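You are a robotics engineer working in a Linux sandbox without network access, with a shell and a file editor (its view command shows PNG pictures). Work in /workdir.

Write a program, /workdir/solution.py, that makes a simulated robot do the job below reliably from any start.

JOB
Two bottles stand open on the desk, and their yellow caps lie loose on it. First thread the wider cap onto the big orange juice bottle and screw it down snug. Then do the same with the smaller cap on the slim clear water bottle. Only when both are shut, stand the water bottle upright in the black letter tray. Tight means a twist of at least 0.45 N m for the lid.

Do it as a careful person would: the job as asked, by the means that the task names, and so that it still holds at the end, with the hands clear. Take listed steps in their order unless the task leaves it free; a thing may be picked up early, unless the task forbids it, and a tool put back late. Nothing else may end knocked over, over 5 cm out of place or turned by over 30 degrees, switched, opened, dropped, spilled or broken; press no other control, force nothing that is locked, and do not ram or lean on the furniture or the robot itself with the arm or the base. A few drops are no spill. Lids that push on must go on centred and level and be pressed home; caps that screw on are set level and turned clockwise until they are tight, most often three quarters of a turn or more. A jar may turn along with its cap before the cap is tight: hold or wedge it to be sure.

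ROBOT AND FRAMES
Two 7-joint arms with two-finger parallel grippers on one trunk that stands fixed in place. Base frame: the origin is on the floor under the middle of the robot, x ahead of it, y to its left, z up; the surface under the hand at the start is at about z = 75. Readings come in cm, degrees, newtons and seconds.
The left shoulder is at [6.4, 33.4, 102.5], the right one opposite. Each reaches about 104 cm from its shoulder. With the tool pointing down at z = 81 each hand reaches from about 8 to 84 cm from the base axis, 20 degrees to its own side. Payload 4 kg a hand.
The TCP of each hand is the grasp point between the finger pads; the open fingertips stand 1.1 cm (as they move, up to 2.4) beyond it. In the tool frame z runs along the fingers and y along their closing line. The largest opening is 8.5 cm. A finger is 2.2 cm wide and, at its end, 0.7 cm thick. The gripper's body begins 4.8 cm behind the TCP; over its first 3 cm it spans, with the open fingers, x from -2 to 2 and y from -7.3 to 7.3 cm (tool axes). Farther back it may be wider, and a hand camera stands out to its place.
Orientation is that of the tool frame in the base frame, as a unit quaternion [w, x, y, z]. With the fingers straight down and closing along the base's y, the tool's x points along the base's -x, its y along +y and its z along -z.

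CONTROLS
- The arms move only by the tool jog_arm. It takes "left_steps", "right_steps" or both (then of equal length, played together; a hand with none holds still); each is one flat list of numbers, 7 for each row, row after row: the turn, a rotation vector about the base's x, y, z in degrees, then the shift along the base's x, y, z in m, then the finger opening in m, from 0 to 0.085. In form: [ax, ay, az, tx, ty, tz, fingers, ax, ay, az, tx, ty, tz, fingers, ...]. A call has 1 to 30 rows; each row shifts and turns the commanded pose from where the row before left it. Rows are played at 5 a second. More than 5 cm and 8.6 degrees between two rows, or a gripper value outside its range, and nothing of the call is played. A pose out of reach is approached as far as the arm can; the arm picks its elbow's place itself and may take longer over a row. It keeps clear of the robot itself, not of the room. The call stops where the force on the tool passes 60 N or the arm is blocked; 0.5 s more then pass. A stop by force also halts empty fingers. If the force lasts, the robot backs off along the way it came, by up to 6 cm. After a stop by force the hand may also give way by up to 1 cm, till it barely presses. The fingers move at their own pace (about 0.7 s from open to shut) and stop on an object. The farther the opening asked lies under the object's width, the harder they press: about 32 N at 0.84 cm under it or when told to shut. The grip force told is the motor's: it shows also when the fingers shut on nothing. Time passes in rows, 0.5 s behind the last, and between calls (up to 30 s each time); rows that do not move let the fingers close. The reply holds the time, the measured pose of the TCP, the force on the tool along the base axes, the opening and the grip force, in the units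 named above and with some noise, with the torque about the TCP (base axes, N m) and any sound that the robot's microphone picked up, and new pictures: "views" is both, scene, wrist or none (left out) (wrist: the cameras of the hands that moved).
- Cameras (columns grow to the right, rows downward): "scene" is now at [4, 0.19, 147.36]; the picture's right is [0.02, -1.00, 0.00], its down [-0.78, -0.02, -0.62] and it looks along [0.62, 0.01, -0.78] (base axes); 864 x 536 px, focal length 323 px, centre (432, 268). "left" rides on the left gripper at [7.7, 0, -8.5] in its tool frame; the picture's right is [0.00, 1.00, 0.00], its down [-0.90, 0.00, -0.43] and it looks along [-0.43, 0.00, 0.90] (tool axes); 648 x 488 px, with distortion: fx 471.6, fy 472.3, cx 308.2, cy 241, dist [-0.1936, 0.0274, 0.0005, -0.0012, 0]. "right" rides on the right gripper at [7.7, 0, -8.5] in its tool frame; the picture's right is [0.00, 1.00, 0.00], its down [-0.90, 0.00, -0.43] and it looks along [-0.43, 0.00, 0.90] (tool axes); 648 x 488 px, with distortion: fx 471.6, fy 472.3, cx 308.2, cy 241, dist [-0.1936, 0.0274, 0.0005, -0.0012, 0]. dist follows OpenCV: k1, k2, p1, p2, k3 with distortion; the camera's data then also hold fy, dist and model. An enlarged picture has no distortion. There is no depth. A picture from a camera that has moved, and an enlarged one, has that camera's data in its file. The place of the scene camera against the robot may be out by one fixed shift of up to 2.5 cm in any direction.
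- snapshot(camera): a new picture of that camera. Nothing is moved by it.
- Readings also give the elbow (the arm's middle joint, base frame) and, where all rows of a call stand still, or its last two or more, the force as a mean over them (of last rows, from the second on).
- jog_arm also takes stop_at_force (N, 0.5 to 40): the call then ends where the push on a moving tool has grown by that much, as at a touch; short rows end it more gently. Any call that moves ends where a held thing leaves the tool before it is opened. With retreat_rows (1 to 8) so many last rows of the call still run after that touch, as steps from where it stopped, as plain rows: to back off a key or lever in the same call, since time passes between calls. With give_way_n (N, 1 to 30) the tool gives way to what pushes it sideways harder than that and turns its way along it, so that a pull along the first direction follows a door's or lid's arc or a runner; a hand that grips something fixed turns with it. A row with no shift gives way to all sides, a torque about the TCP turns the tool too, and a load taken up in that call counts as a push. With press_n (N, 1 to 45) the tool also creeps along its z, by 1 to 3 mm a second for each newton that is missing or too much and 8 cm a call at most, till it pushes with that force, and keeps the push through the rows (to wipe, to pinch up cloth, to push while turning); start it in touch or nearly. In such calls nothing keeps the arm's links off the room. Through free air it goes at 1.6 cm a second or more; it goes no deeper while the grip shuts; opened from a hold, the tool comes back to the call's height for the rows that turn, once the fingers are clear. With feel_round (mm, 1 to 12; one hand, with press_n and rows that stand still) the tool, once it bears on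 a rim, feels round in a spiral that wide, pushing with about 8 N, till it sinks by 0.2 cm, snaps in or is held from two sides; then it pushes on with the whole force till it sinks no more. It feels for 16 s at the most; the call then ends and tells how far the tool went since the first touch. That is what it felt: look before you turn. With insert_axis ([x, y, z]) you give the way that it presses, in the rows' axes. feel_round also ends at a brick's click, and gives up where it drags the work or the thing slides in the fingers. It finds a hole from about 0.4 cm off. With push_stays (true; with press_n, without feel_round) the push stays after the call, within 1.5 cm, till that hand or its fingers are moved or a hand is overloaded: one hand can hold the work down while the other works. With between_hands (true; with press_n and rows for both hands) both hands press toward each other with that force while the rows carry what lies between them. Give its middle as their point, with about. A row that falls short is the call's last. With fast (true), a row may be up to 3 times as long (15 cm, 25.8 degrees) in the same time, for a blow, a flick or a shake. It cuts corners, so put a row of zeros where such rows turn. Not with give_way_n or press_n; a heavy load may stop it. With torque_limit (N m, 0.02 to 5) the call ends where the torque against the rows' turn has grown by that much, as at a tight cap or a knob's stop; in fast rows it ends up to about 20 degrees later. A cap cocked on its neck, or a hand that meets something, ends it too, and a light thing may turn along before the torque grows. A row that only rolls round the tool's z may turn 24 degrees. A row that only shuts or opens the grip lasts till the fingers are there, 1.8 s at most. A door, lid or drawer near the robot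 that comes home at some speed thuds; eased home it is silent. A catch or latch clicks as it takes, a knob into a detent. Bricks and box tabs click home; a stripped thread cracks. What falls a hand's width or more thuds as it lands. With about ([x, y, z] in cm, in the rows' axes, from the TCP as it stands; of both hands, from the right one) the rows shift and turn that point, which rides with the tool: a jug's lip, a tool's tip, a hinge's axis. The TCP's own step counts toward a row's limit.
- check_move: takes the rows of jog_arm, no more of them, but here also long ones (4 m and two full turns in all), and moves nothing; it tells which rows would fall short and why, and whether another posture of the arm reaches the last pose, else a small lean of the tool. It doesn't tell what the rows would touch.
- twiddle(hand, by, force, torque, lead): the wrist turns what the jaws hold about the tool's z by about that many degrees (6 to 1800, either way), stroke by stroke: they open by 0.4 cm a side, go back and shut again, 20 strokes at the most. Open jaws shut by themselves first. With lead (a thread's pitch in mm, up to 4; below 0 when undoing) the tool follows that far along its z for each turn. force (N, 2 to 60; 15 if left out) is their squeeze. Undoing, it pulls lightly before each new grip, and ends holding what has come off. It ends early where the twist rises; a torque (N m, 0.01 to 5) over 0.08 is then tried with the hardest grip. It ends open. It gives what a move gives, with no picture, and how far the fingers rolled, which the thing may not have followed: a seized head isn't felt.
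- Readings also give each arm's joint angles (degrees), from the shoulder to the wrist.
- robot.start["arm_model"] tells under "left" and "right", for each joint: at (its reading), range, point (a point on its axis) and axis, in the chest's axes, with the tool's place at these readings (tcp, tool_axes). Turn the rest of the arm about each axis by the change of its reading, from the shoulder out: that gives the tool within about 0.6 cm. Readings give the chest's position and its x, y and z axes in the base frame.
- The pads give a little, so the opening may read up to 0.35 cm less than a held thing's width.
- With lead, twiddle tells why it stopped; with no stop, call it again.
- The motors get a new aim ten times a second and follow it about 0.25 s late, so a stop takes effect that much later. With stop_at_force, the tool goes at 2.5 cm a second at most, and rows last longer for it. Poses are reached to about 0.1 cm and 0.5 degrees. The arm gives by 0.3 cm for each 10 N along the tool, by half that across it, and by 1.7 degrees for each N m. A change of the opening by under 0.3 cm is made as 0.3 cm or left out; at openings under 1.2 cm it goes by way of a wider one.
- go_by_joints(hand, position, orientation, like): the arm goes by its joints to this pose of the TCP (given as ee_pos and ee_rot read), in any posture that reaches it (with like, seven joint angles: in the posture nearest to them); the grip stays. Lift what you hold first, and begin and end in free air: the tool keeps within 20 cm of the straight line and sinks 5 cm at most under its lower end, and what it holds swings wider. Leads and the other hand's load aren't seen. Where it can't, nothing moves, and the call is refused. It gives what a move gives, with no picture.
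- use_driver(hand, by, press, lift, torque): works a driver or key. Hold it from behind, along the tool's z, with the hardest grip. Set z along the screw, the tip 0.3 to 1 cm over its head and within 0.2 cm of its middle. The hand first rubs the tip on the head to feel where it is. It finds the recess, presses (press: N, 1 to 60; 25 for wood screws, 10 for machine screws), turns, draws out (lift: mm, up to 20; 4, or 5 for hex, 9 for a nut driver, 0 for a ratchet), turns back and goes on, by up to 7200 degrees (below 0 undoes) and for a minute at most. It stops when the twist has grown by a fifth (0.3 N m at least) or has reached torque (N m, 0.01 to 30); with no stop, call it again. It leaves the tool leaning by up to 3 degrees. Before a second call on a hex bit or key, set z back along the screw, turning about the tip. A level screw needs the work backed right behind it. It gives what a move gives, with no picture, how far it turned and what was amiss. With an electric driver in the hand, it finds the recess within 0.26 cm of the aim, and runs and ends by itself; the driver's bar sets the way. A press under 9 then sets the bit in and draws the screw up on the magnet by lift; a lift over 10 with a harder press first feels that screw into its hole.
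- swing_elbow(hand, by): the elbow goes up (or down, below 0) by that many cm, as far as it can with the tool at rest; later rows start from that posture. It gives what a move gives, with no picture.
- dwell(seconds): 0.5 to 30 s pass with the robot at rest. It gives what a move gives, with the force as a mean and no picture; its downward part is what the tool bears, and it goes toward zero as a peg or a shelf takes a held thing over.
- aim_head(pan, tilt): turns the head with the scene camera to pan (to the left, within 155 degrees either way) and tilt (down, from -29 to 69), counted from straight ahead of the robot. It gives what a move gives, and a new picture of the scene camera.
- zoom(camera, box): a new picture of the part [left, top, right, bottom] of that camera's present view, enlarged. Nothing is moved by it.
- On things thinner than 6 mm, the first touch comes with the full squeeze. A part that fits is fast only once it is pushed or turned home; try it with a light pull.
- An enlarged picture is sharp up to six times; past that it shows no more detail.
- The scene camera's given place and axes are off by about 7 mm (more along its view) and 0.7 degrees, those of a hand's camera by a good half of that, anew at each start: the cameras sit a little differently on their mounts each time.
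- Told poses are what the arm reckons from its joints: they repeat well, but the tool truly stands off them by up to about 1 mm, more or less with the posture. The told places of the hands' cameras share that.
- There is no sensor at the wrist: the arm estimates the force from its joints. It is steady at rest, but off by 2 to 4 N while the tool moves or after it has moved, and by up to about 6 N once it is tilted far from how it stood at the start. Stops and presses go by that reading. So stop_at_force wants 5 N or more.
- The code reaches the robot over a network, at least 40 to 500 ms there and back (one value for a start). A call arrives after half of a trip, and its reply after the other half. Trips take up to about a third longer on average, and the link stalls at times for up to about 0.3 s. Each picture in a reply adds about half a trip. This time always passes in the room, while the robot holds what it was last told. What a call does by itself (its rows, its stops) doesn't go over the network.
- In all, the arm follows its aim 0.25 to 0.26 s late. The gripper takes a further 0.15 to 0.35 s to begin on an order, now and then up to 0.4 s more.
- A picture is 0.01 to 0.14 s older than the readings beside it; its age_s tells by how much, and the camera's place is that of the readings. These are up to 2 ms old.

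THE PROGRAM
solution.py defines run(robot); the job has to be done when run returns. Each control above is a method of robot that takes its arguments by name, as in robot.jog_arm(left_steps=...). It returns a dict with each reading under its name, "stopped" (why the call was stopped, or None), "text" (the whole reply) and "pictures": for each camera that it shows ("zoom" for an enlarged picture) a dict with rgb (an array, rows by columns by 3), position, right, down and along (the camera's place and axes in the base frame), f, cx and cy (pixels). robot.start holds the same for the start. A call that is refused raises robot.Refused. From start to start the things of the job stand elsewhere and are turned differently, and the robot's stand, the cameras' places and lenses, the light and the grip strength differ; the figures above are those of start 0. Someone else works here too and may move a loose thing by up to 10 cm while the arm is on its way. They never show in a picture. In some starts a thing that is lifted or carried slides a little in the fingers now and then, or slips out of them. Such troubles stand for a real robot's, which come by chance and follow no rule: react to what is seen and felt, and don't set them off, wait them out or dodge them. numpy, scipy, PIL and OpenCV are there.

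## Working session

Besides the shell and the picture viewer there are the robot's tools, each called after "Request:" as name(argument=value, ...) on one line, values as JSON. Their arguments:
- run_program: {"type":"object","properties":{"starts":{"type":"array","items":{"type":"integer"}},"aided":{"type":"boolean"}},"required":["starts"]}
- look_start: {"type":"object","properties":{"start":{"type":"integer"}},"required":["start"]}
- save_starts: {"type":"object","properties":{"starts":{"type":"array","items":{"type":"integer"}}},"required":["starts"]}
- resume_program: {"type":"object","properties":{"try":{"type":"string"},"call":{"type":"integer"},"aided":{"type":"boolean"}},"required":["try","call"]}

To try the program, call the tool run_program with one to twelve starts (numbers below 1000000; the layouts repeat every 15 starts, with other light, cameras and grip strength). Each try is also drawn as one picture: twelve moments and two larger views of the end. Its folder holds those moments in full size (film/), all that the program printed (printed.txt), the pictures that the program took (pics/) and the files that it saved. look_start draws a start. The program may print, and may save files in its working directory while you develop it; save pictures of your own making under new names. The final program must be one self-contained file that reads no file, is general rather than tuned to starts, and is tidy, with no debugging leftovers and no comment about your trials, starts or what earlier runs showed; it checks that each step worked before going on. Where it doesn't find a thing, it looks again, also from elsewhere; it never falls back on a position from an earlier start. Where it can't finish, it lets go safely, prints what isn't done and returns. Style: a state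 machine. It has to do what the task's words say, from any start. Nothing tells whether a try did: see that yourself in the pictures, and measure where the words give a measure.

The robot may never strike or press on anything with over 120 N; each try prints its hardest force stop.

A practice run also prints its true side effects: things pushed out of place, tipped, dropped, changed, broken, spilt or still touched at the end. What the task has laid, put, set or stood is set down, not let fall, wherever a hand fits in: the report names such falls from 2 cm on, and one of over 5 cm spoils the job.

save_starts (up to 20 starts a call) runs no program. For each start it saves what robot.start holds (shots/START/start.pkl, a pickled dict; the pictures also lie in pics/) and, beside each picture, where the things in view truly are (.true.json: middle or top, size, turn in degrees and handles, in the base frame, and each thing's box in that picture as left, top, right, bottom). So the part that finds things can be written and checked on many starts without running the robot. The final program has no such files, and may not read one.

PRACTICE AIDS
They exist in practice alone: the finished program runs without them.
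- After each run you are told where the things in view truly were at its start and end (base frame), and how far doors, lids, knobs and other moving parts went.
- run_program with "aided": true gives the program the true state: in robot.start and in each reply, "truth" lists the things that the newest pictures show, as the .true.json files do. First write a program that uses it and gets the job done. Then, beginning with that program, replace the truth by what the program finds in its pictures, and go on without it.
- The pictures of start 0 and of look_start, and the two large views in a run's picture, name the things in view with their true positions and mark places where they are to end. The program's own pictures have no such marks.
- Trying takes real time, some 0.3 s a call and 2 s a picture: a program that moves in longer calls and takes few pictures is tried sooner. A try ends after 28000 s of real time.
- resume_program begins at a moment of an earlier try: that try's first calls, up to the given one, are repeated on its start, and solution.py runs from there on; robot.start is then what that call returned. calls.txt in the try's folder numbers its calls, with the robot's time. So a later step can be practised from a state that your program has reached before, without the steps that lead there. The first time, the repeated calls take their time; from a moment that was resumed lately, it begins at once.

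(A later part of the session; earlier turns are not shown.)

```bash
cd /workdir && cat dev/build.sh && wc -l src/* && cat src/a_head.py src/b_vision.py
```

```text
#!/bin/sh
cd /workdir
cat src/a_head.py src/b_vision.py src/c_geometry.py src/d_motion.py src/e_job.py > solution.py
[ "$1" = final ] || cat dev/spy.py >> solution.py
python3 -c "import ast;ast.parse(open('solution.py').read())" && wc -l solution.py
  120 src/a_head.py
  154 src/b_vision.py
  307 src/c_geometry.py
  142 src/d_motion.py
  465 src/e_job.py
 1188 total
"""Cap the juice bottle, cap the water bottle, then stand the water bottle in the letter tray.

The left hand steadies a bottle by its stiff shoulder while the right hand screws the cap on.
Lengths are in cm, angles in degrees, forces in N and torques in N m, all in the base frame.
"""
import itertools
import math
from collections import Counter
from dataclasses import dataclass, replace
from functools import partial

import cv2
import numpy as np
from scipy.spatial.transform import Rotation

DESK = 75.0
DESK_FRONT = 17.0
UP = np.array([0.0, 0.0, 1.0])
SEARCH_AREA = (14.0, 90.0, -66.0, 62.0)
TRAY_HALF = np.array([12.75, 17.25])
TRAY_FLOOR = DESK + 0.4
TRAY_RIM = DESK + 6.5
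PARTITION_TOP = DESK + 22.0


@dataclass(frozen=True)
class Mark:
    """The yellow upright cylinder by which a thing is found: a cap, or the ring under a bottle's thread."""
    radius: float
    low: float
    high: float
    hollow: bool = False

    def standing_on(self, height):
        return replace(self, low=height, high=height + self.high - self.low)


@dataclass(eq=False)
class Thing:
    name: str
    mark: Mark
    outline: tuple       # (heights, radii) of a solid that holds the thing at any turn
    grip_height: float   # where the fingertips take it from above
    width: float         # the opening that they read there
    xy: np.ndarray = None

    @property
    def radius(self):
        return self.outline[1][0]


@dataclass(eq=False)
class Bottle(Thing):
    cap: Thing = None
    hold_height: float = 0.0   # height of the steadying hand
    hold_gap: tuple = ()       # openings at which that hand is on the stiff part of the shoulder
    seat: float = 0.0          # height of the cap's lower edge when it rests on the thread
    twist: float = 0.0         # torque to tighten the cap with
    capped: bool = False
    tight: bool = False

    @property
    def capped_mark(self):
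        """The cap and the ring under it, as one."""
        cap = self.cap.mark.standing_on(self.seat - 0.28)
        return Mark(cap.radius + 0.05, self.seat - 0.8, cap.high)

    def wear_cap(self):
        self.mark, self.width, self.cap.xy, self.capped = self.capped_mark, self.cap.width, None, True


def make_bottles():
    wide = Thing("wide cap", Mark(1.93, DESK, DESK + 1.45), ((DESK + 1.5,), (2.1,)), DESK + 0.25, 4.05)
    small = Thing("small cap", Mark(1.49, DESK, DESK + 1.3), ((DESK + 1.3,), (1.7,)), DESK + 0.25, 3.15)
    juice = Bottle("juice bottle", Mark(2.02, DESK + 19.1, DESK + 19.55, hollow=True),
                   ((DESK + 12.5, DESK + 18.3, DESK + 21.3), (4.9, 2.2, 2.2)), DESK + 18.8, 3.6,
                   cap=wide, hold_height=DESK + 16.0, hold_gap=(5.0, 7.8), seat=DESK + 19.97, twist=0.75)
    water = Bottle("water bottle", Mark(1.57, DESK + 19.7, DESK + 20.15, hollow=True),
                   ((DESK + 13.5, DESK + 18.7, DESK + 21.7), (3.3, 1.7, 1.7)), DESK + 19.5, 2.64,
                   cap=small, hold_height=DESK + 17.7, hold_gap=(3.4, 4.6), seat=DESK + 20.65, twist=0.65)
    return juice, water


class Trouble(Exception):
    """A step did not work out; the state machine lets go and takes stock again."""


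def at_height(xy, z):
    return np.array([xy[0], xy[1], z], float)


def heading(angle):
    return np.array([math.cos(math.radians(angle)), math.sin(math.radians(angle))])


def bearing(vector):
    return math.degrees(math.atan2(vector[1], vector[0]))


def distance(a, b):
    return float(np.linalg.norm(np.asarray(a)[:2] - np.asarray(b)[:2]))


def turned(axis, angle):
    """Rotation matrices about a base axis, for one angle or an array of them."""
    angle = np.radians(angle)
    i, j = {"x": (1, 2), "y": (2, 0), "z": (0, 1)}[axis]
    out = np.zeros(np.shape(angle) + (3, 3))
    out[..., i, i] = out[..., j, j] = np.cos(angle)
    out[..., j, i] = np.sin(angle)
    out[..., i, j] = -np.sin(angle)
    out[..., 3 - i - j, 3 - i - j] = 1.0
    return out


def attitude(yaw, pitch=90.0, roll=0.0):
    """Tool axes for fingers that point towards yaw and pitch down; at roll 0 the camera hangs below."""
    return turned("z", yaw) @ turned("y", pitch - 90.0) @ np.diag([-1.0, 1.0, -1.0]) @ turned("z", roll)


# ---------------------------------------------------------------- seeing

def white_balance(rgb):
    """Channel gains that turn the mostly grey room grey."""
    pixels = rgb[::4, ::4].reshape(-1, 3).astype(np.float32) + 1.0
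    pixels = pixels[pixels[:, 1] >= np.percentile(pixels[:, 1], 40)]
    return (1.0 / np.median(pixels / pixels[:, 1:2], axis=0)).astype(np.float32)


@dataclass
class Sighting:
    xy: np.ndarray
    radius: float
    support: float


class View:
    """One picture with its camera's data."""

    def __init__(self, picture, gains):
        self.data = picture
        self.origin = np.asarray(picture["position"], float)
        self.axes = np.array([picture["right"], picture["down"], picture["along"]], float)
        self.height, self.width = picture["rgb"].shape[:2]
        self.rgb = picture["rgb"].astype(np.float32) * gains
        red, green, blue = cv2.split(cv2.GaussianBlur(self.rgb, (0, 0), 0.8))
        not_orange = (green - blue) - 0.55 * (red - blue)
        not_green = (red - blue) - 0.75 * (green - blue)
        self.yellow = np.clip(np.minimum(5.0 * not_orange, 2.5 * not_green) / (red + 25.0), 0.0, 0.8)

    def project(self, points):
        """Pixel places of points; those that the lens can't show land far outside."""
        local = (np.asarray(points, float) - self.origin) @ self.axes.T
        depth = np.maximum(local[..., 2], 1e-3)
        x, y = local[..., 0] / depth, local[..., 1] / depth
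        r2 = x * x + y * y
        if self.data.get("dist") is not None:
            k1, k2, p1, p2, k3 = self.data["dist"]
            radial = 1.0 + r2 * (k1 + r2 * (k2 + r2 * k3))
            x, y = (x * radial + 2 * p1 * x * y + p2 * (r2 + 2 * x * x),
                    y * radial + 2 * p2 * x * y + p1 * (r2 + 2 * y * y))
        pixels = np.stack([self.data["f"] * x + self.data["cx"],
                           self.data.get("fy", self.data["f"]) * y + self.data["cy"]], axis=-1)
        pixels[(local[..., 2] < 1.0) | (r2 > 4.0)] = -1e4
        return pixels

    def inside(self, pixels, margin=0.0):
        return ((pixels[..., 0] >= margin) & (pixels[..., 0] <= self.width - 1 - margin)
                & (pixels[..., 1] >= margin) & (pixels[..., 1] <= self.height - 1 - margin))

    def sample(self, image, points):
        """Values of image at a two-dimensional array of points."""
        pixels = self.project(points).astype(np.float32)
        return cv2.remap(image, pixels[..., 0], pixels[..., 1], cv2.INTER_LINEAR)

    def measure(self, mark, xy):
        """Fits the outline of a yellow cylinder that stands about at xy.

        A ring's far side shows only through the glass, which bends it, so that side is left out.
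        A cap may seem a little taller or flatter than it is without that telling on its radius.
        """
        facing = bearing(self.origin[:2] - xy)
        round_it = np.radians(np.linspace(-102.0, 102.0, 48) if mark.hollow else np.arange(-180.0, 180.0, 5.0))
        normals = np.stack([np.cos(round_it + math.radians(facing)), np.sin(round_it + math.radians(facing))], axis=1)
        slant = 0.0 if mark.hollow else distance(self.origin, xy) / max(self.origin[2] - mark.high, 1.0)
        design = np.column_stack([normals, np.ones(len(normals)), slant * np.abs(np.cos(round_it))])
        xy, radius, support = np.array(xy, float), mark.radius, 0.0
        pixel = np.linalg.norm(self.origin - at_height(xy, mark.high)) / self.data["f"]
        blur = max(0.04, 0.7 * pixel)
        for span in np.array([0.7, 0.45, 0.3, 0.3]) + 0.2 * min(slant, 3.0):
            offsets = np.arange(-span - 0.2, span + 0.2, 0.02)
            near_side = ((self.origin[:2] - xy - radius * normals) * normals).sum(axis=1) > 0
            points = np.empty((len(normals), len(offsets), 3))
            points[..., :2] = xy + normals[:, None] * (radius + offsets)[None, :, None]
            points[..., 2] = np.where(near_side, mark.low, mark.high)[:, None]
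            rays = cv2.GaussianBlur(self.sample(self.yellow, points), (0, 0), blur / 0.02, sigmaY=0.7)
            outermost = np.maximum.accumulate(rays[:, ::-1], axis=1)[:, ::-1]
            fall = -np.gradient(outermost, axis=1) * (np.abs(offsets) <= span)
            edge = offsets[fall.argmax(axis=1)]
            drop = fall.max(axis=1) * 2.5 * blur / 0.02
            seen = (drop > 0.05) & self.inside(self.project(points[:, -1]))
            if seen.sum() < 14:
                return Sighting(xy, radius, 0.0)
            weight = strength = seen * np.minimum(drop, 0.25)
            for scale in (0.3, 0.15, 0.08, 0.05, 0.05):
                normal_matrix = design.T @ (design * weight[:, None]) + np.diag([1e-3, 1e-3, 0.02, 0.05])
                step = np.linalg.solve(normal_matrix, design.T @ (weight * edge))
                misfit = edge - design @ step
                weight = strength / (1.0 + (misfit / max(scale * (1.0 + 0.5 * slant), 0.5 * pixel)) ** 2) ** 2
            xy, radius = xy + step[:2], radius + step[2]
            support = float(np.mean(seen & (np.abs(misfit) < max(0.1 if mark.hollow else 0.14 + 0.05 * slant, pixel))))
        if mark.hollow:
            xy = xy + (radius - mark.radius) * heading(facing)
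        return Sighting(xy, radius, support)

    def candidates(self, mark, area):
        """Places within area where the picture is yellow about as mark would make it, likeliest first."""
        cell = 0.15
        xs, ys = np.meshgrid(np.arange(*area[:2], cell), np.arange(*area[2:], cell), indexing="ij")
        plane = np.stack([xs, ys, np.full_like(xs, 0.35 * mark.low + 0.65 * mark.high)], axis=-1)
        top_view = np.minimum(self.sample(self.yellow, plane) / 0.3, 1.0)
        span = np.arange(-24, 25) * cell
        rim = np.hypot(*np.meshgrid(span, span)) - mark.radius
        body, around = rim < 0.0, (rim > 0.6) & (rim < 1.3)
        if mark.hollow:
            top_view = cv2.morphologyEx(top_view, cv2.MORPH_TOPHAT, np.ones((7, 7), np.uint8))
            body, around = (rim > -0.4) & (rim < 0.15), around | (rim < -0.85)
        score = cv2.filter2D(top_view, -1, (body / body.sum() - around / around.sum()).astype(np.float32))
        for _ in range(8):
            peak = np.unravel_index(score.argmax(), score.shape)
            if score[peak] < (0.07 if mark.hollow else 0.3):
                return
            yield plane[peak][:2]
            score[np.hypot(xs - xs[peak], ys - ys[peak]) < 2.0] = 0.0

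    def find(self, mark, near=None, within=14.0):
        """The best sighting of mark, on the whole desk or round a place, or None."""
        area = SEARCH_AREA if near is None else np.repeat(near, 2) + within * np.array([-1.0, 1.0, -1.0, 1.0])
        for xy in itertools.chain([] if near is None else [near], self.candidates(mark, area)):
            sighting = self.measure(mark, xy)
            if self.matches(mark, sighting):
                return sighting
        return None

    def filled(self, mark, xy):
        """The share of yellow well inside the outline of mark."""
        span = np.linspace(-0.5, 0.5, 9) * mark.radius
        inner = np.stack(np.meshgrid(xy[0] + span, xy[1] + span, [mark.low, mark.high]), axis=-1).reshape(9, -1, 3)
        return float(np.minimum(self.sample(self.yellow, inner) / 0.2, 1.0).mean())

    def matches(self, mark, sighting):
        """Whether a fitted outline has the size of mark, and is hollow or filled like it."""
        return (sighting.support >= 0.6 and abs(sighting.radius / mark.radius - 1.0) < 0.15
                and (self.filled(mark, sighting.xy) < 0.55) == mark.hollow)

    def find_tray(self):
        """Middle and turn of the dark rectangle on the light desk, or None."""
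        xs, ys = np.meshgrid(np.arange(0.0, 105.0), np.arange(-80.0, 85.0), indexing="ij")
        plane = np.stack([xs, ys, np.full_like(xs, (TRAY_FLOOR + TRAY_RIM) / 2.0)], axis=-1)
        light, shown = self.sample(self.rgb.mean(axis=2), plane), self.inside(self.project(plane))
        dark = np.where(shown, np.clip(3.0 - 4.5 * light / np.percentile(light[shown], 70), 0.0, 1.0), 0.3)
        span = np.arange(-28.0, 29.0)
        offsets = np.stack(np.meshgrid(span, span, indexing="ij"), axis=-1)
        best = (0.45, None)
        for yaw in range(0, 180, 5):
            beyond = (np.abs(offsets @ turned("z", yaw)[:2, :2]) - TRAY_HALF).max(axis=-1)
            inner, around = (beyond < 0.5) * (1.0 + (beyond > -4.0)), (beyond > 1.5) & (beyond < 5.5)
            score = cv2.filter2D(dark, -1, inner / inner.sum() - around / around.sum()) * ((xs > 24) & (xs < 82))
            peak = np.unravel_index(score.argmax(), score.shape)
            if score[peak] > best[0]:
                best = (score[peak], (plane[peak][:2], float(yaw)))
        return best[1]
```

```bash
cd /workdir && cat src/c_geometry.py src/d_motion.py
```

```text
# ---------------------------------------------------------------- the arms' geometry

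SHOULDER = {"left": np.array([6.0, 33.0, 102.5]), "right": np.array([6.0, -33.0, 102.5])}
JOINT_SENSE = {"left": np.array([-1, 1, 1, 1, 1, 1, 1]), "right": np.array([1, 1, -1, 1, -1, 1, -1])}
JOINT_LOW = np.array([-175.0, -126.0, -175.0, 12.0, -175.0, -117.0, -175.0])
JOINT_HIGH = np.array([175.0, 126.0, 175.0, 145.0, 175.0, 117.0, 175.0])
TRUNK, UPPER_ARM, FOREARM, HAND = 9.0, 42.1, 31.4, 30.95
FLANGE = np.diag([-1.0, -1.0, 1.0])
SWIVELS = np.radians(np.arange(-75.0, 76.0, 15.0))
OPEN = 8.5
FINGER_REACH = 2.22


def euler_angles(matrix, sign):
    """z-y-z angles of rotation matrices, with the middle one of the given sign."""
    return np.degrees(np.stack([np.arctan2(sign * matrix[:, 1, 2], sign * matrix[:, 0, 2]),
                                sign * np.arccos(np.clip(matrix[:, 2, 2], -1.0, 1.0)),
                                np.arctan2(sign * matrix[:, 2, 1], -sign * matrix[:, 2, 0])], axis=1))


def postures(side, position, rotation):
    """Joint angles that give a pose: one row for each elbow swivel and branch. None if out of reach."""
    wrist = position - HAND * rotation[:, 2] - SHOULDER[side]
    span = np.linalg.norm(wrist)
    bend = (span ** 2 - UPPER_ARM ** 2 - FOREARM ** 2) / (2.0 * UPPER_ARM * FOREARM)
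    if abs(bend) > 0.999:
        return None
    along = wrist / span
    across = np.cross(along, UP) / np.linalg.norm(np.cross(along, UP))
    outward = np.outer(np.cos(SWIVELS), np.cross(across, along)) + np.outer(np.sin(SWIVELS), across)
    foot = (UPPER_ARM ** 2 - FOREARM ** 2 + span ** 2) / (2.0 * span)
    upper = (foot * along + math.sqrt(UPPER_ARM ** 2 - foot ** 2) * outward) / UPPER_ARM
    hinge = np.cross(outward, along)
    frame = np.stack([np.cross(hinge, upper), hinge, upper], axis=2)
    elbow = math.degrees(math.acos(bend))
    in_forearm = np.swapaxes(frame @ turned("y", elbow), 1, 2) @ rotation @ FLANGE
    rows = [np.column_stack([euler_angles(frame, first), np.full(len(SWIVELS), elbow), euler_angles(in_forearm, last)])
            for first in (1, -1) for last in (1, -1)]
    return np.concatenate(rows) * JOINT_SENSE[side]


def hand_spheres(gap):
    """Spheres (x, y, z, radius) in the tool frame that cover the gripper, its camera and the wrist."""
    half = gap / 2.0
    paired = [(0.0, half + 0.7, 1.0, 1.3), (0.0, half + 0.8, -1.0, 1.4), (0.0, half + 1.7, -3.0, 2.0),
              (0.0, 5.2, -5.5, 2.2), (0.0, 5.2, -7.5, 2.2), (5.7, 2.5, -15.5, 2.5)]
    single = [(0.0, 0.0, -7.5, 2.8), (-4.2, 0.0, -9.4, 2.1), (-4.2, 0.0, -11.2, 2.1), (8.0, 0.0, -10.2, 2.4),
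              (0.0, 0.0, -12.0, 4.0), (0.0, 0.0, -15.0, 4.0), (0.0, 0.0, -18.0, 4.3), (0.0, 0.0, -22.0, 5.0),
              (0.0, 0.0, -26.0, 5.5), (0.0, 0.0, -31.0, 6.5)]
    return np.array(paired + [(x, -y, z, r) for x, y, z, r in paired] + single)


def skeleton(side, joints):
    """Elbow, wrist and tool axes for rows of joint angles."""
    q = np.atleast_2d(joints) * JOINT_SENSE[side]
    upper = turned("z", q[:, 0]) @ turned("y", q[:, 1]) @ turned("z", q[:, 2])
    fore = upper @ turned("y", q[:, 3])
    elbow = SHOULDER[side] + UPPER_ARM * upper[:, :, 2]
    rotation = fore @ turned("z", q[:, 4]) @ turned("y", q[:, 5]) @ turned("z", q[:, 6]) @ FLANGE
    return elbow, elbow + FOREARM * fore[:, :, 2], rotation


def body(side, joints, gap):
    """Centres and radii of spheres that cover an arm, for rows of joint angles."""
    elbow, wrist, rotation = skeleton(side, joints)
    hand = hand_spheres(gap)
    centres = [wrist[:, None] + (hand[:, :3] + HAND * UP) @ np.swapaxes(rotation, 1, 2)]
    for start, end, shares in ((elbow, wrist, (0.0, 0.25, 0.5, 0.75)), (SHOULDER[side], elbow, (0.45, 0.65, 0.85))):
        centres += [(start + share * (end - start))[:, None] for share in shares]
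    return np.concatenate(centres, axis=1), np.concatenate([hand[:, 3], np.full(7, 7.5)])


class Desk:
    """What is known to stand on the desk."""

    def __init__(self, things):
        self.things = things
        self.tray_xy, self.tray_yaw = None, 0.0

    def standing(self, but=()):
        return [thing for thing in self.things if thing.xy is not None and thing not in but]

    def outside_tray(self, points):
        """Level distance of points from the tray's walls; below 0 inside them."""
        if self.tray_xy is None:
            return np.full(np.shape(points)[:-1], 50.0)
        beyond = np.abs((points[..., :2] - self.tray_xy) @ turned("z", self.tray_yaw)[:2, :2]) - TRAY_HALF
        return np.linalg.norm(np.maximum(beyond, 0.0), axis=-1) + np.minimum(beyond.max(axis=-1), 0.0)

    def clearance(self, centres, radii, but=()):
        """Least room between each row of spheres and the things, the tray and the partition."""
        x, y, z = np.moveaxis(centres, -1, 0)
        partition = max([84.0] + [thing.xy[0] + thing.radius + 3.0 for thing in self.standing()])
        rooms = [np.hypot(np.maximum(partition - x, 0.0), np.maximum(z - PARTITION_TOP, 0.0)),
                 np.hypot(np.maximum(self.outside_tray(centres), 0.0), np.maximum(z - TRAY_RIM, 0.0))]
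        for thing in self.standing(but):
            heights, widths = thing.outline
            aside = np.hypot(x - thing.xy[0], y - thing.xy[1]) - np.interp(z - 0.4 * radii, heights, widths)
            rooms.append(np.hypot(np.maximum(aside, 0.0), np.maximum(z - heights[-1], 0.0)))
        return (np.min(rooms, axis=0) - radii).min(axis=-1)

    def floor_room(self, points, thing, tray=True):
        """Level room that thing would have round it, standing at each of points."""
        rooms = [np.linalg.norm(points - other.xy, axis=-1) - other.radius for other in self.standing([thing])]
        rooms.append(self.outside_tray(points) - 1.0 if tray else np.full(np.shape(points)[:-1], 50.0))
        return np.min(rooms, axis=0) - thing.radius

    def route(self, thing, goal, tray=True):
        """Corners of a way along which thing passes its neighbours, or None."""
        needed = min(2.5, self.floor_room(thing.xy, thing, tray) - 0.1, self.floor_room(goal, thing, tray) - 0.1)
        detours = [[thing.xy + reach * heading(angle)] for reach in (6, 12, 18, 24) for angle in range(0, 360, 20)]
        ways = [[thing.xy] + via + [goal] for via in [[]] + detours if all(28.0 < p[0] < 78.0 for p in via)]
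        for way in sorted(ways, key=lambda corners: sum(map(distance, corners, corners[1:]))):
            points = np.concatenate([np.linspace(a, b, 30) for a, b in zip(way, way[1:])])
            if self.floor_room(points, thing, tray).min() >= needed:
                return way
        return None


def room_between(first, second):
    """Least room between each row of the spheres first and all the spheres second."""
    gaps = np.linalg.norm(first[0][:, :, None] - second[0].reshape(-1, 3), axis=-1)
    return (gaps - first[1][:, None] - np.resize(second[1], gaps.shape[-1])).min(axis=(1, 2))


def fit(desk, side, poses, gap, but=(), others=None, rolling=False):
    """The postures in which an arm can pass through poses, best first, as (merit, joint angles at each pose).

    With rolling, the last joint is left out of account: the hand finds its own way round.
    """
    chain = [postures(side, *pose) for pose in poses]
    if any(rows is None for rows in chain):
        return []
    chain = np.stack(chain, axis=1)
    checked = chain * np.append(np.ones(6), not rolling)
    slack = np.minimum(checked - JOINT_LOW, JOINT_HIGH - checked).min(axis=(1, 2))
    smooth = np.abs(np.diff(checked, axis=1)).max(axis=(1, 2), initial=0.0) < 45.0
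    usable = np.flatnonzero((slack > 6.0) & smooth)
    if not len(usable):
        return []
    spheres = body(side, chain[usable].reshape(-1, 7), gap)
    to_trunk = (np.linalg.norm(spheres[0][..., :2], axis=-1) - TRUNK - spheres[1]).min(axis=-1)
    room = np.minimum(desk.clearance(*spheres, but), to_trunk)
    if others is not None:
        room = np.minimum(room, room_between(spheres, others))
    room = room.reshape(len(usable), -1).min(axis=1)
    swivel = np.abs(np.degrees(SWIVELS))[usable % len(SWIVELS)]
    wrist_bend = np.abs(chain[usable, :, 5]).min(axis=1)
    merit = (6.0 * np.minimum(room, 4.0) + 0.6 * np.minimum(slack[usable], 25.0) - 0.12 * swivel
             + 0.3 * np.minimum(wrist_bend, 40.0) - 0.04 * np.abs(chain[usable, 0, :5]).sum(axis=1))
    return [(merit[i], chain[usable[i]]) for i in np.argsort(-merit) if room[i] >= 1.0]


# ---------------------------------------------------------------- planning

TRAVEL_HEIGHT = DESK + 36.0
PASSING_HEIGHT = DESK + 28.5
HOLD_PITCH = 12.0


@dataclass
class Plan:
    """A way for one arm: it starts in free air at pose, in the posture joints[0]."""
    merit: float
    side: str
    pose: tuple
    joints: np.ndarray
    yaw: float = 0.0


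def best_first(plans):
    return sorted(plans, key=lambda plan: -plan.merit)


def plans_through(desk, side, poses, gap, yaw=0.0, bonus=0.0, **limits):
    return [Plan(merit + bonus, side, poses[0], joints, yaw) for merit, joints in fit(desk, side, poses, gap, **limits)]


def along(corners, rotation):
    """Poses every few centimetres along straight lines between corners."""
    legs = [np.linspace(a, b, 2 + int(np.linalg.norm(b - a) / 7.0))[1:] for a, b in zip(corners, corners[1:])]
    return [(point, rotation) for point in np.concatenate([corners[:1]] + legs)]


def hover(side, xy, rotation, height=TRAVEL_HEIGHT):
    """A place in free air over xy, drawn towards the shoulder as far as the arm's reach needs."""
    point = at_height(xy, height)
    wrist = point - HAND * rotation[:, 2] - SHOULDER[side]
    excess = np.hypot(*wrist[:2]) - math.sqrt(69.0 ** 2 - wrist[2] ** 2)
    point[:2] -= max(excess, 0.0) * heading(bearing(wrist))
    return point


def grip_point(thing, xy, rotation):
    """Where the TCP stands when the fingertips take thing at xy from above."""
    fingers = rotation[:, 2]
    return at_height(xy, thing.grip_height + 0.7 + 0.9 * np.hypot(*fingers[:2])) - (FINGER_REACH - 0.7) * fingers


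def opening_for(thing):
    return OPEN if isinstance(thing, Bottle) else thing.width + 2.2


def park_plans(desk, side):
    outward = math.copysign(1.0, SHOULDER[side][1])
    pose = (np.array([30.0, 58.0 * outward, TRAVEL_HEIGHT + 5.0]), attitude(45.0 * outward))
    return plans_through(desk, side, [pose], OPEN)


def look_plans(desk, side, xy, height=TRAVEL_HEIGHT):
    """Ways to show the hand's camera the place xy from above."""
    pitch, back = (90.0, 4.0) if distance(xy, SHOULDER[side]) < 60.0 else (65.0, 10.0)
    plans = []
    for turn in (-35.0, 35.0):
        yaw = bearing(xy - SHOULDER[side][:2]) + turn
        rotation = attitude(yaw, pitch)
        plans += plans_through(desk, side, [(hover(side, xy - back * heading(yaw), rotation, height), rotation)], OPEN)
    return best_first(plans)


def carry_plans(desk, thing, way, lift):
    """Ways for either hand to take thing from above and carry it, raised by lift, along the corners of way."""
    plans = []
    pitches = (90.0, 65.0, 45.0) if isinstance(thing, Bottle) else (90.0, 72.0, 55.0)
    for side, pitch, turn in itertools.product(SHOULDER, pitches, range(-150, 181, 30)):
        yaw = bearing(way[0] - SHOULDER[side][:2]) + turn
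        rotation = attitude(yaw, pitch)
        points = [grip_point(thing, xy, rotation) for xy in way]
        start, end = points[0], points[-1]
        corners = ([hover(side, start, rotation), at_height(start, PASSING_HEIGHT), start]
                   + [point + lift * UP for point in points]
                   + [end, at_height(end, PASSING_HEIGHT), hover(side, end, rotation)])
        if abs(turn) <= 90 or distance(corners[0], start) < 3.0:
            plans += plans_through(desk, side, along(corners, rotation), opening_for(thing), but=[thing],
                                   bonus=0.15 * pitch - 0.03 * abs(turn))[:3]
    return best_first(plans)


def hold_way(bottle, xy, yaw):
    """The steadying hand's way in: from free air to behind the neck, round the neck, down to the shoulder."""
    ahead = heading(yaw)
    return [at_height(xy - 17.0 * ahead, TRAVEL_HEIGHT - 2.0), at_height(xy - 7.0 * ahead, bottle.hold_height + 5.5),
            at_height(xy, bottle.hold_height + 2.5), at_height(xy, bottle.hold_height)]


def hold_plans(desk, bottle, xy):
    plans = []
    for yaw in range(-180, 180, 12):
        poses = along(hold_way(bottle, xy, yaw), attitude(yaw, HOLD_PITCH))
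        plans += plans_through(desk, "left", poses, OPEN, yaw, but=[bottle])[:2]
    return best_first(plans)


def holder_spheres(joints):
    """The steadying arm without its fingers, which are meant to be close to the other hand."""
    centres, radii = body("left", joints, OPEN)
    apart = np.append(hand_spheres(OPEN)[:, 2] < -8.0, np.full(7, True))
    return centres[:, apart], radii[apart]


def rolled(position, yaw):
    return [(position, attitude(yaw + turn)) for turn in range(0, 360, 60)]


def capper_plans(desk, bottle, xy, holder):
    """Ways for the right hand to come over the neck and to turn there, with the other arm's spheres at holder."""
    yaw = bearing(xy - SHOULDER["right"][:2]) + 90.0
    rotation = attitude(yaw)
    poses = ([(hover("right", xy, rotation), rotation), (at_height(xy, PASSING_HEIGHT), rotation)]
             + rolled(at_height(xy, bottle.seat + 2.2), yaw))
    return plans_through(desk, "right", poses, bottle.cap.width, but=[bottle], others=holder, rolling=True)


def pick_yaws(desk, cap, cap_xy, neck_xy, holder):
    """Turns of the upright right hand, best first, at which it can fetch cap from cap_xy past the other arm."""
    over = at_height(cap_xy, PASSING_HEIGHT)
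    limits = dict(but=[cap], others=holder, rolling=True)
    if not fit(desk, "right", rolled(over, 0.0), OPEN, **limits):
        return []
    found = []
    for yaw in range(0, 360, 20):
        rotation = attitude(yaw)
        corners = [at_height(neck_xy, PASSING_HEIGHT), over, grip_point(cap, cap_xy, rotation)]
        found += [(merit, yaw) for merit, _ in
                  fit(desk, "right", along(corners, rotation), opening_for(cap), **limits)[:1]]
    return [yaw for _, yaw in sorted(found, reverse=True)]


def stances(desk, bottle, xy):
    """The best few ways to steady bottle at xy that leave the right hand room to screw."""
    if postures("right", at_height(xy, PASSING_HEIGHT + 1.0), attitude(0.0)) is None:
        return []
    found = []
    for plan in hold_plans(desk, bottle, xy)[:10]:
        cappers = capper_plans(desk, bottle, xy, holder_spheres(plan.joints[-1]))
        if cappers:
            plan.merit += cappers[0].merit
            found.append(plan)
    return best_first(found)


def free_spots(desk, thing, room):
    """Places well inside the desk where thing would have room round it, nearest first."""
    grid = np.stack(np.meshgrid(np.arange(36.0, 69.0, 3.0), np.arange(-48.0, 25.0, 3.0)), axis=-1).reshape(-1, 2)
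    return sorted(grid[desk.floor_room(grid, thing) > room], key=lambda xy: distance(xy, thing.xy))


# ---------------------------------------------------------------- moving

STILL = np.zeros(3)
MOST_ROWS = 28


class Rig:
    """The robot with its latest readings."""

    def __init__(self, robot):
        self.robot, self.readings = robot, robot.start
        self.gains = {name: white_balance(picture["rgb"]) for name, picture in robot.start["pictures"].items()}

    def call(self, control, **arguments):
        """Runs a control and returns why it was stopped, or None."""
        self.readings = getattr(self.robot, control)(**arguments)
        return self.readings["stopped"]

    def view(self, camera, box=None):
        if box is None:
            return View(self.robot.snapshot(camera=camera)["pictures"][camera], self.gains[camera])
        return View(self.robot.zoom(camera=camera, box=[int(v) for v in box])["pictures"]["zoom"], self.gains[camera])


class Arm:
    def __init__(self, rig, side):
        self.rig, self.side = rig, side
        self.opening = OPEN
        self.load = None       # the thing that it carries
        self.way_out = []      # steps that undo what it is in the middle of, last first
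        self.parked = False

    def reading(self, name):
        return np.array(self.rig.readings[f"{self.side}_{name}"], float)

    @property
    def position(self):
        return self.reading("ee_pos")

    @property
    def rotation(self):
        return Rotation.from_quat(np.roll(self.reading("ee_rot"), -1)).as_matrix()

    @property
    def yaw(self):
        return bearing(self.rotation[:, 1]) - 90.0

    @property
    def gap(self):
        return float(self.reading("finger_gap"))

    @property
    def joints(self):
        return self.reading("joint angles")

    @property
    def twist(self):
        return self.reading("wrist_torque")[2]

    def holds(self, thing):
        return self.opening == 0.0 and abs(self.gap - thing.width) < 0.45

    def view(self):
        return self.rig.view(self.side)

    def play(self, steps, **options):
        """Jogs by rows of (turn, shift) and returns why the call was stopped, or None."""
        rows = [[*turn, *(shift / 100.0), self.opening / 100.0] for turn, shift in steps]
        return self.rig.call("jog_arm", **{f"{self.side}_steps": np.ravel(rows).tolist()}, **options)

    def rest(self, rows, **options):
        return self.play([(STILL, STILL)] * rows, **options)

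    def set_opening(self, opening):
        self.opening, self.load = opening, None
        self.rest(3)

    def move(self, position, rotation=None, pace=4.0, exact=False, slack=0.5):
        """A straight move that starts and ends softly; pace is the longest step of a row."""
        for _ in range(2):
            shift = position - self.position
            turn = STILL if rotation is None else Rotation.from_matrix(rotation @ self.rotation.T).as_rotvec(degrees=True)
            if np.linalg.norm(shift) < (0.08 if exact else 0.3) and np.linalg.norm(turn) < (0.5 if exact else 1.0):
                return
            rows = 1.5 * max(np.linalg.norm(shift) / pace, np.linalg.norm(turn) / 8.0)
            legs = 1 + int(rows / MOST_ROWS)
            ramp = np.linspace(0.0, 1.0, 2 + int(rows / legs))
            shares = np.diff(ramp * ramp * (3.0 - 2.0 * ramp)) / legs
            for _ in range(legs):
                stopped = self.play([(share * turn, share * shift) for share in shares] + [(STILL, STILL)] * 2)
                if stopped:
                    raise Trouble(stopped)
        if np.linalg.norm(position - self.position) > slack:
            raise Trouble(f"the {self.side} hand falls short of {position.round(1)}")

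    def go_in(self, position, rotation=None, pace=2.5, exact=False):
        """Moves on, noting the way back."""
        self.way_out.append(partial(self.move, self.position, pace=pace, slack=2.0))
        self.move(position, rotation, pace, exact)

    def back_out(self):
        """Goes back the way it came and then up into free air."""
        while self.way_out:
            self.way_out.pop()()
        if self.position[2] < PASSING_HEIGHT - 1.0:
            self.move(at_height(self.position, PASSING_HEIGHT), slack=2.0)
        if self.position[2] < TRAVEL_HEIGHT - 3.0:
            self.move(hover(self.side, self.position, self.rotation), slack=8.0)

    def lower(self, height, force=7.0):
        """Goes down slowly to height at most; True if it met something on the way."""
        depth = self.position[2] - height
        rows = min(MOST_ROWS, 1 + int(abs(depth) / 0.25))
        return bool(self.play([(STILL, -depth / rows * UP)] * rows + [(STILL, STILL)] * 2, stop_at_force=force))

    def roll(self, angle):
        """Turns the upright hand about its own axis, anticlockwise from above."""
        rows = 1 + int(abs(angle) / 20.0)
        stopped = self.play([(-self.rotation[:, 2] * angle / rows, STILL)] * rows + [(STILL, STILL)] * 2)
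        if stopped:
            raise Trouble(stopped)

    def roll_to(self, yaw):
        """Turns the upright hand to yaw, the way round that its last joint allows."""
        last = -JOINT_SENSE[self.side][6] * self.joints[6]
        self.roll((last + yaw - self.yaw + 180.0) % 360.0 - 180.0 - last)

    def wind_to(self, angle):
        """Turns the upright hand till its last joint reads about angle."""
        if abs(angle - self.joints[6]) > 15.0:
            self.roll(-JOINT_SENSE[self.side][6] * (angle - self.joints[6]))

    def travel(self, plan):
        position, rotation = plan.pose
        orientation = np.roll(Rotation.from_matrix(rotation).as_quat(), 1)
        stopped = self.rig.call("go_by_joints", hand=self.side, position=position.tolist(),
                                orientation=orientation.tolist(), like=plan.joints[0].tolist())
        self.parked = False
        if stopped:
            raise Trouble(stopped)
```

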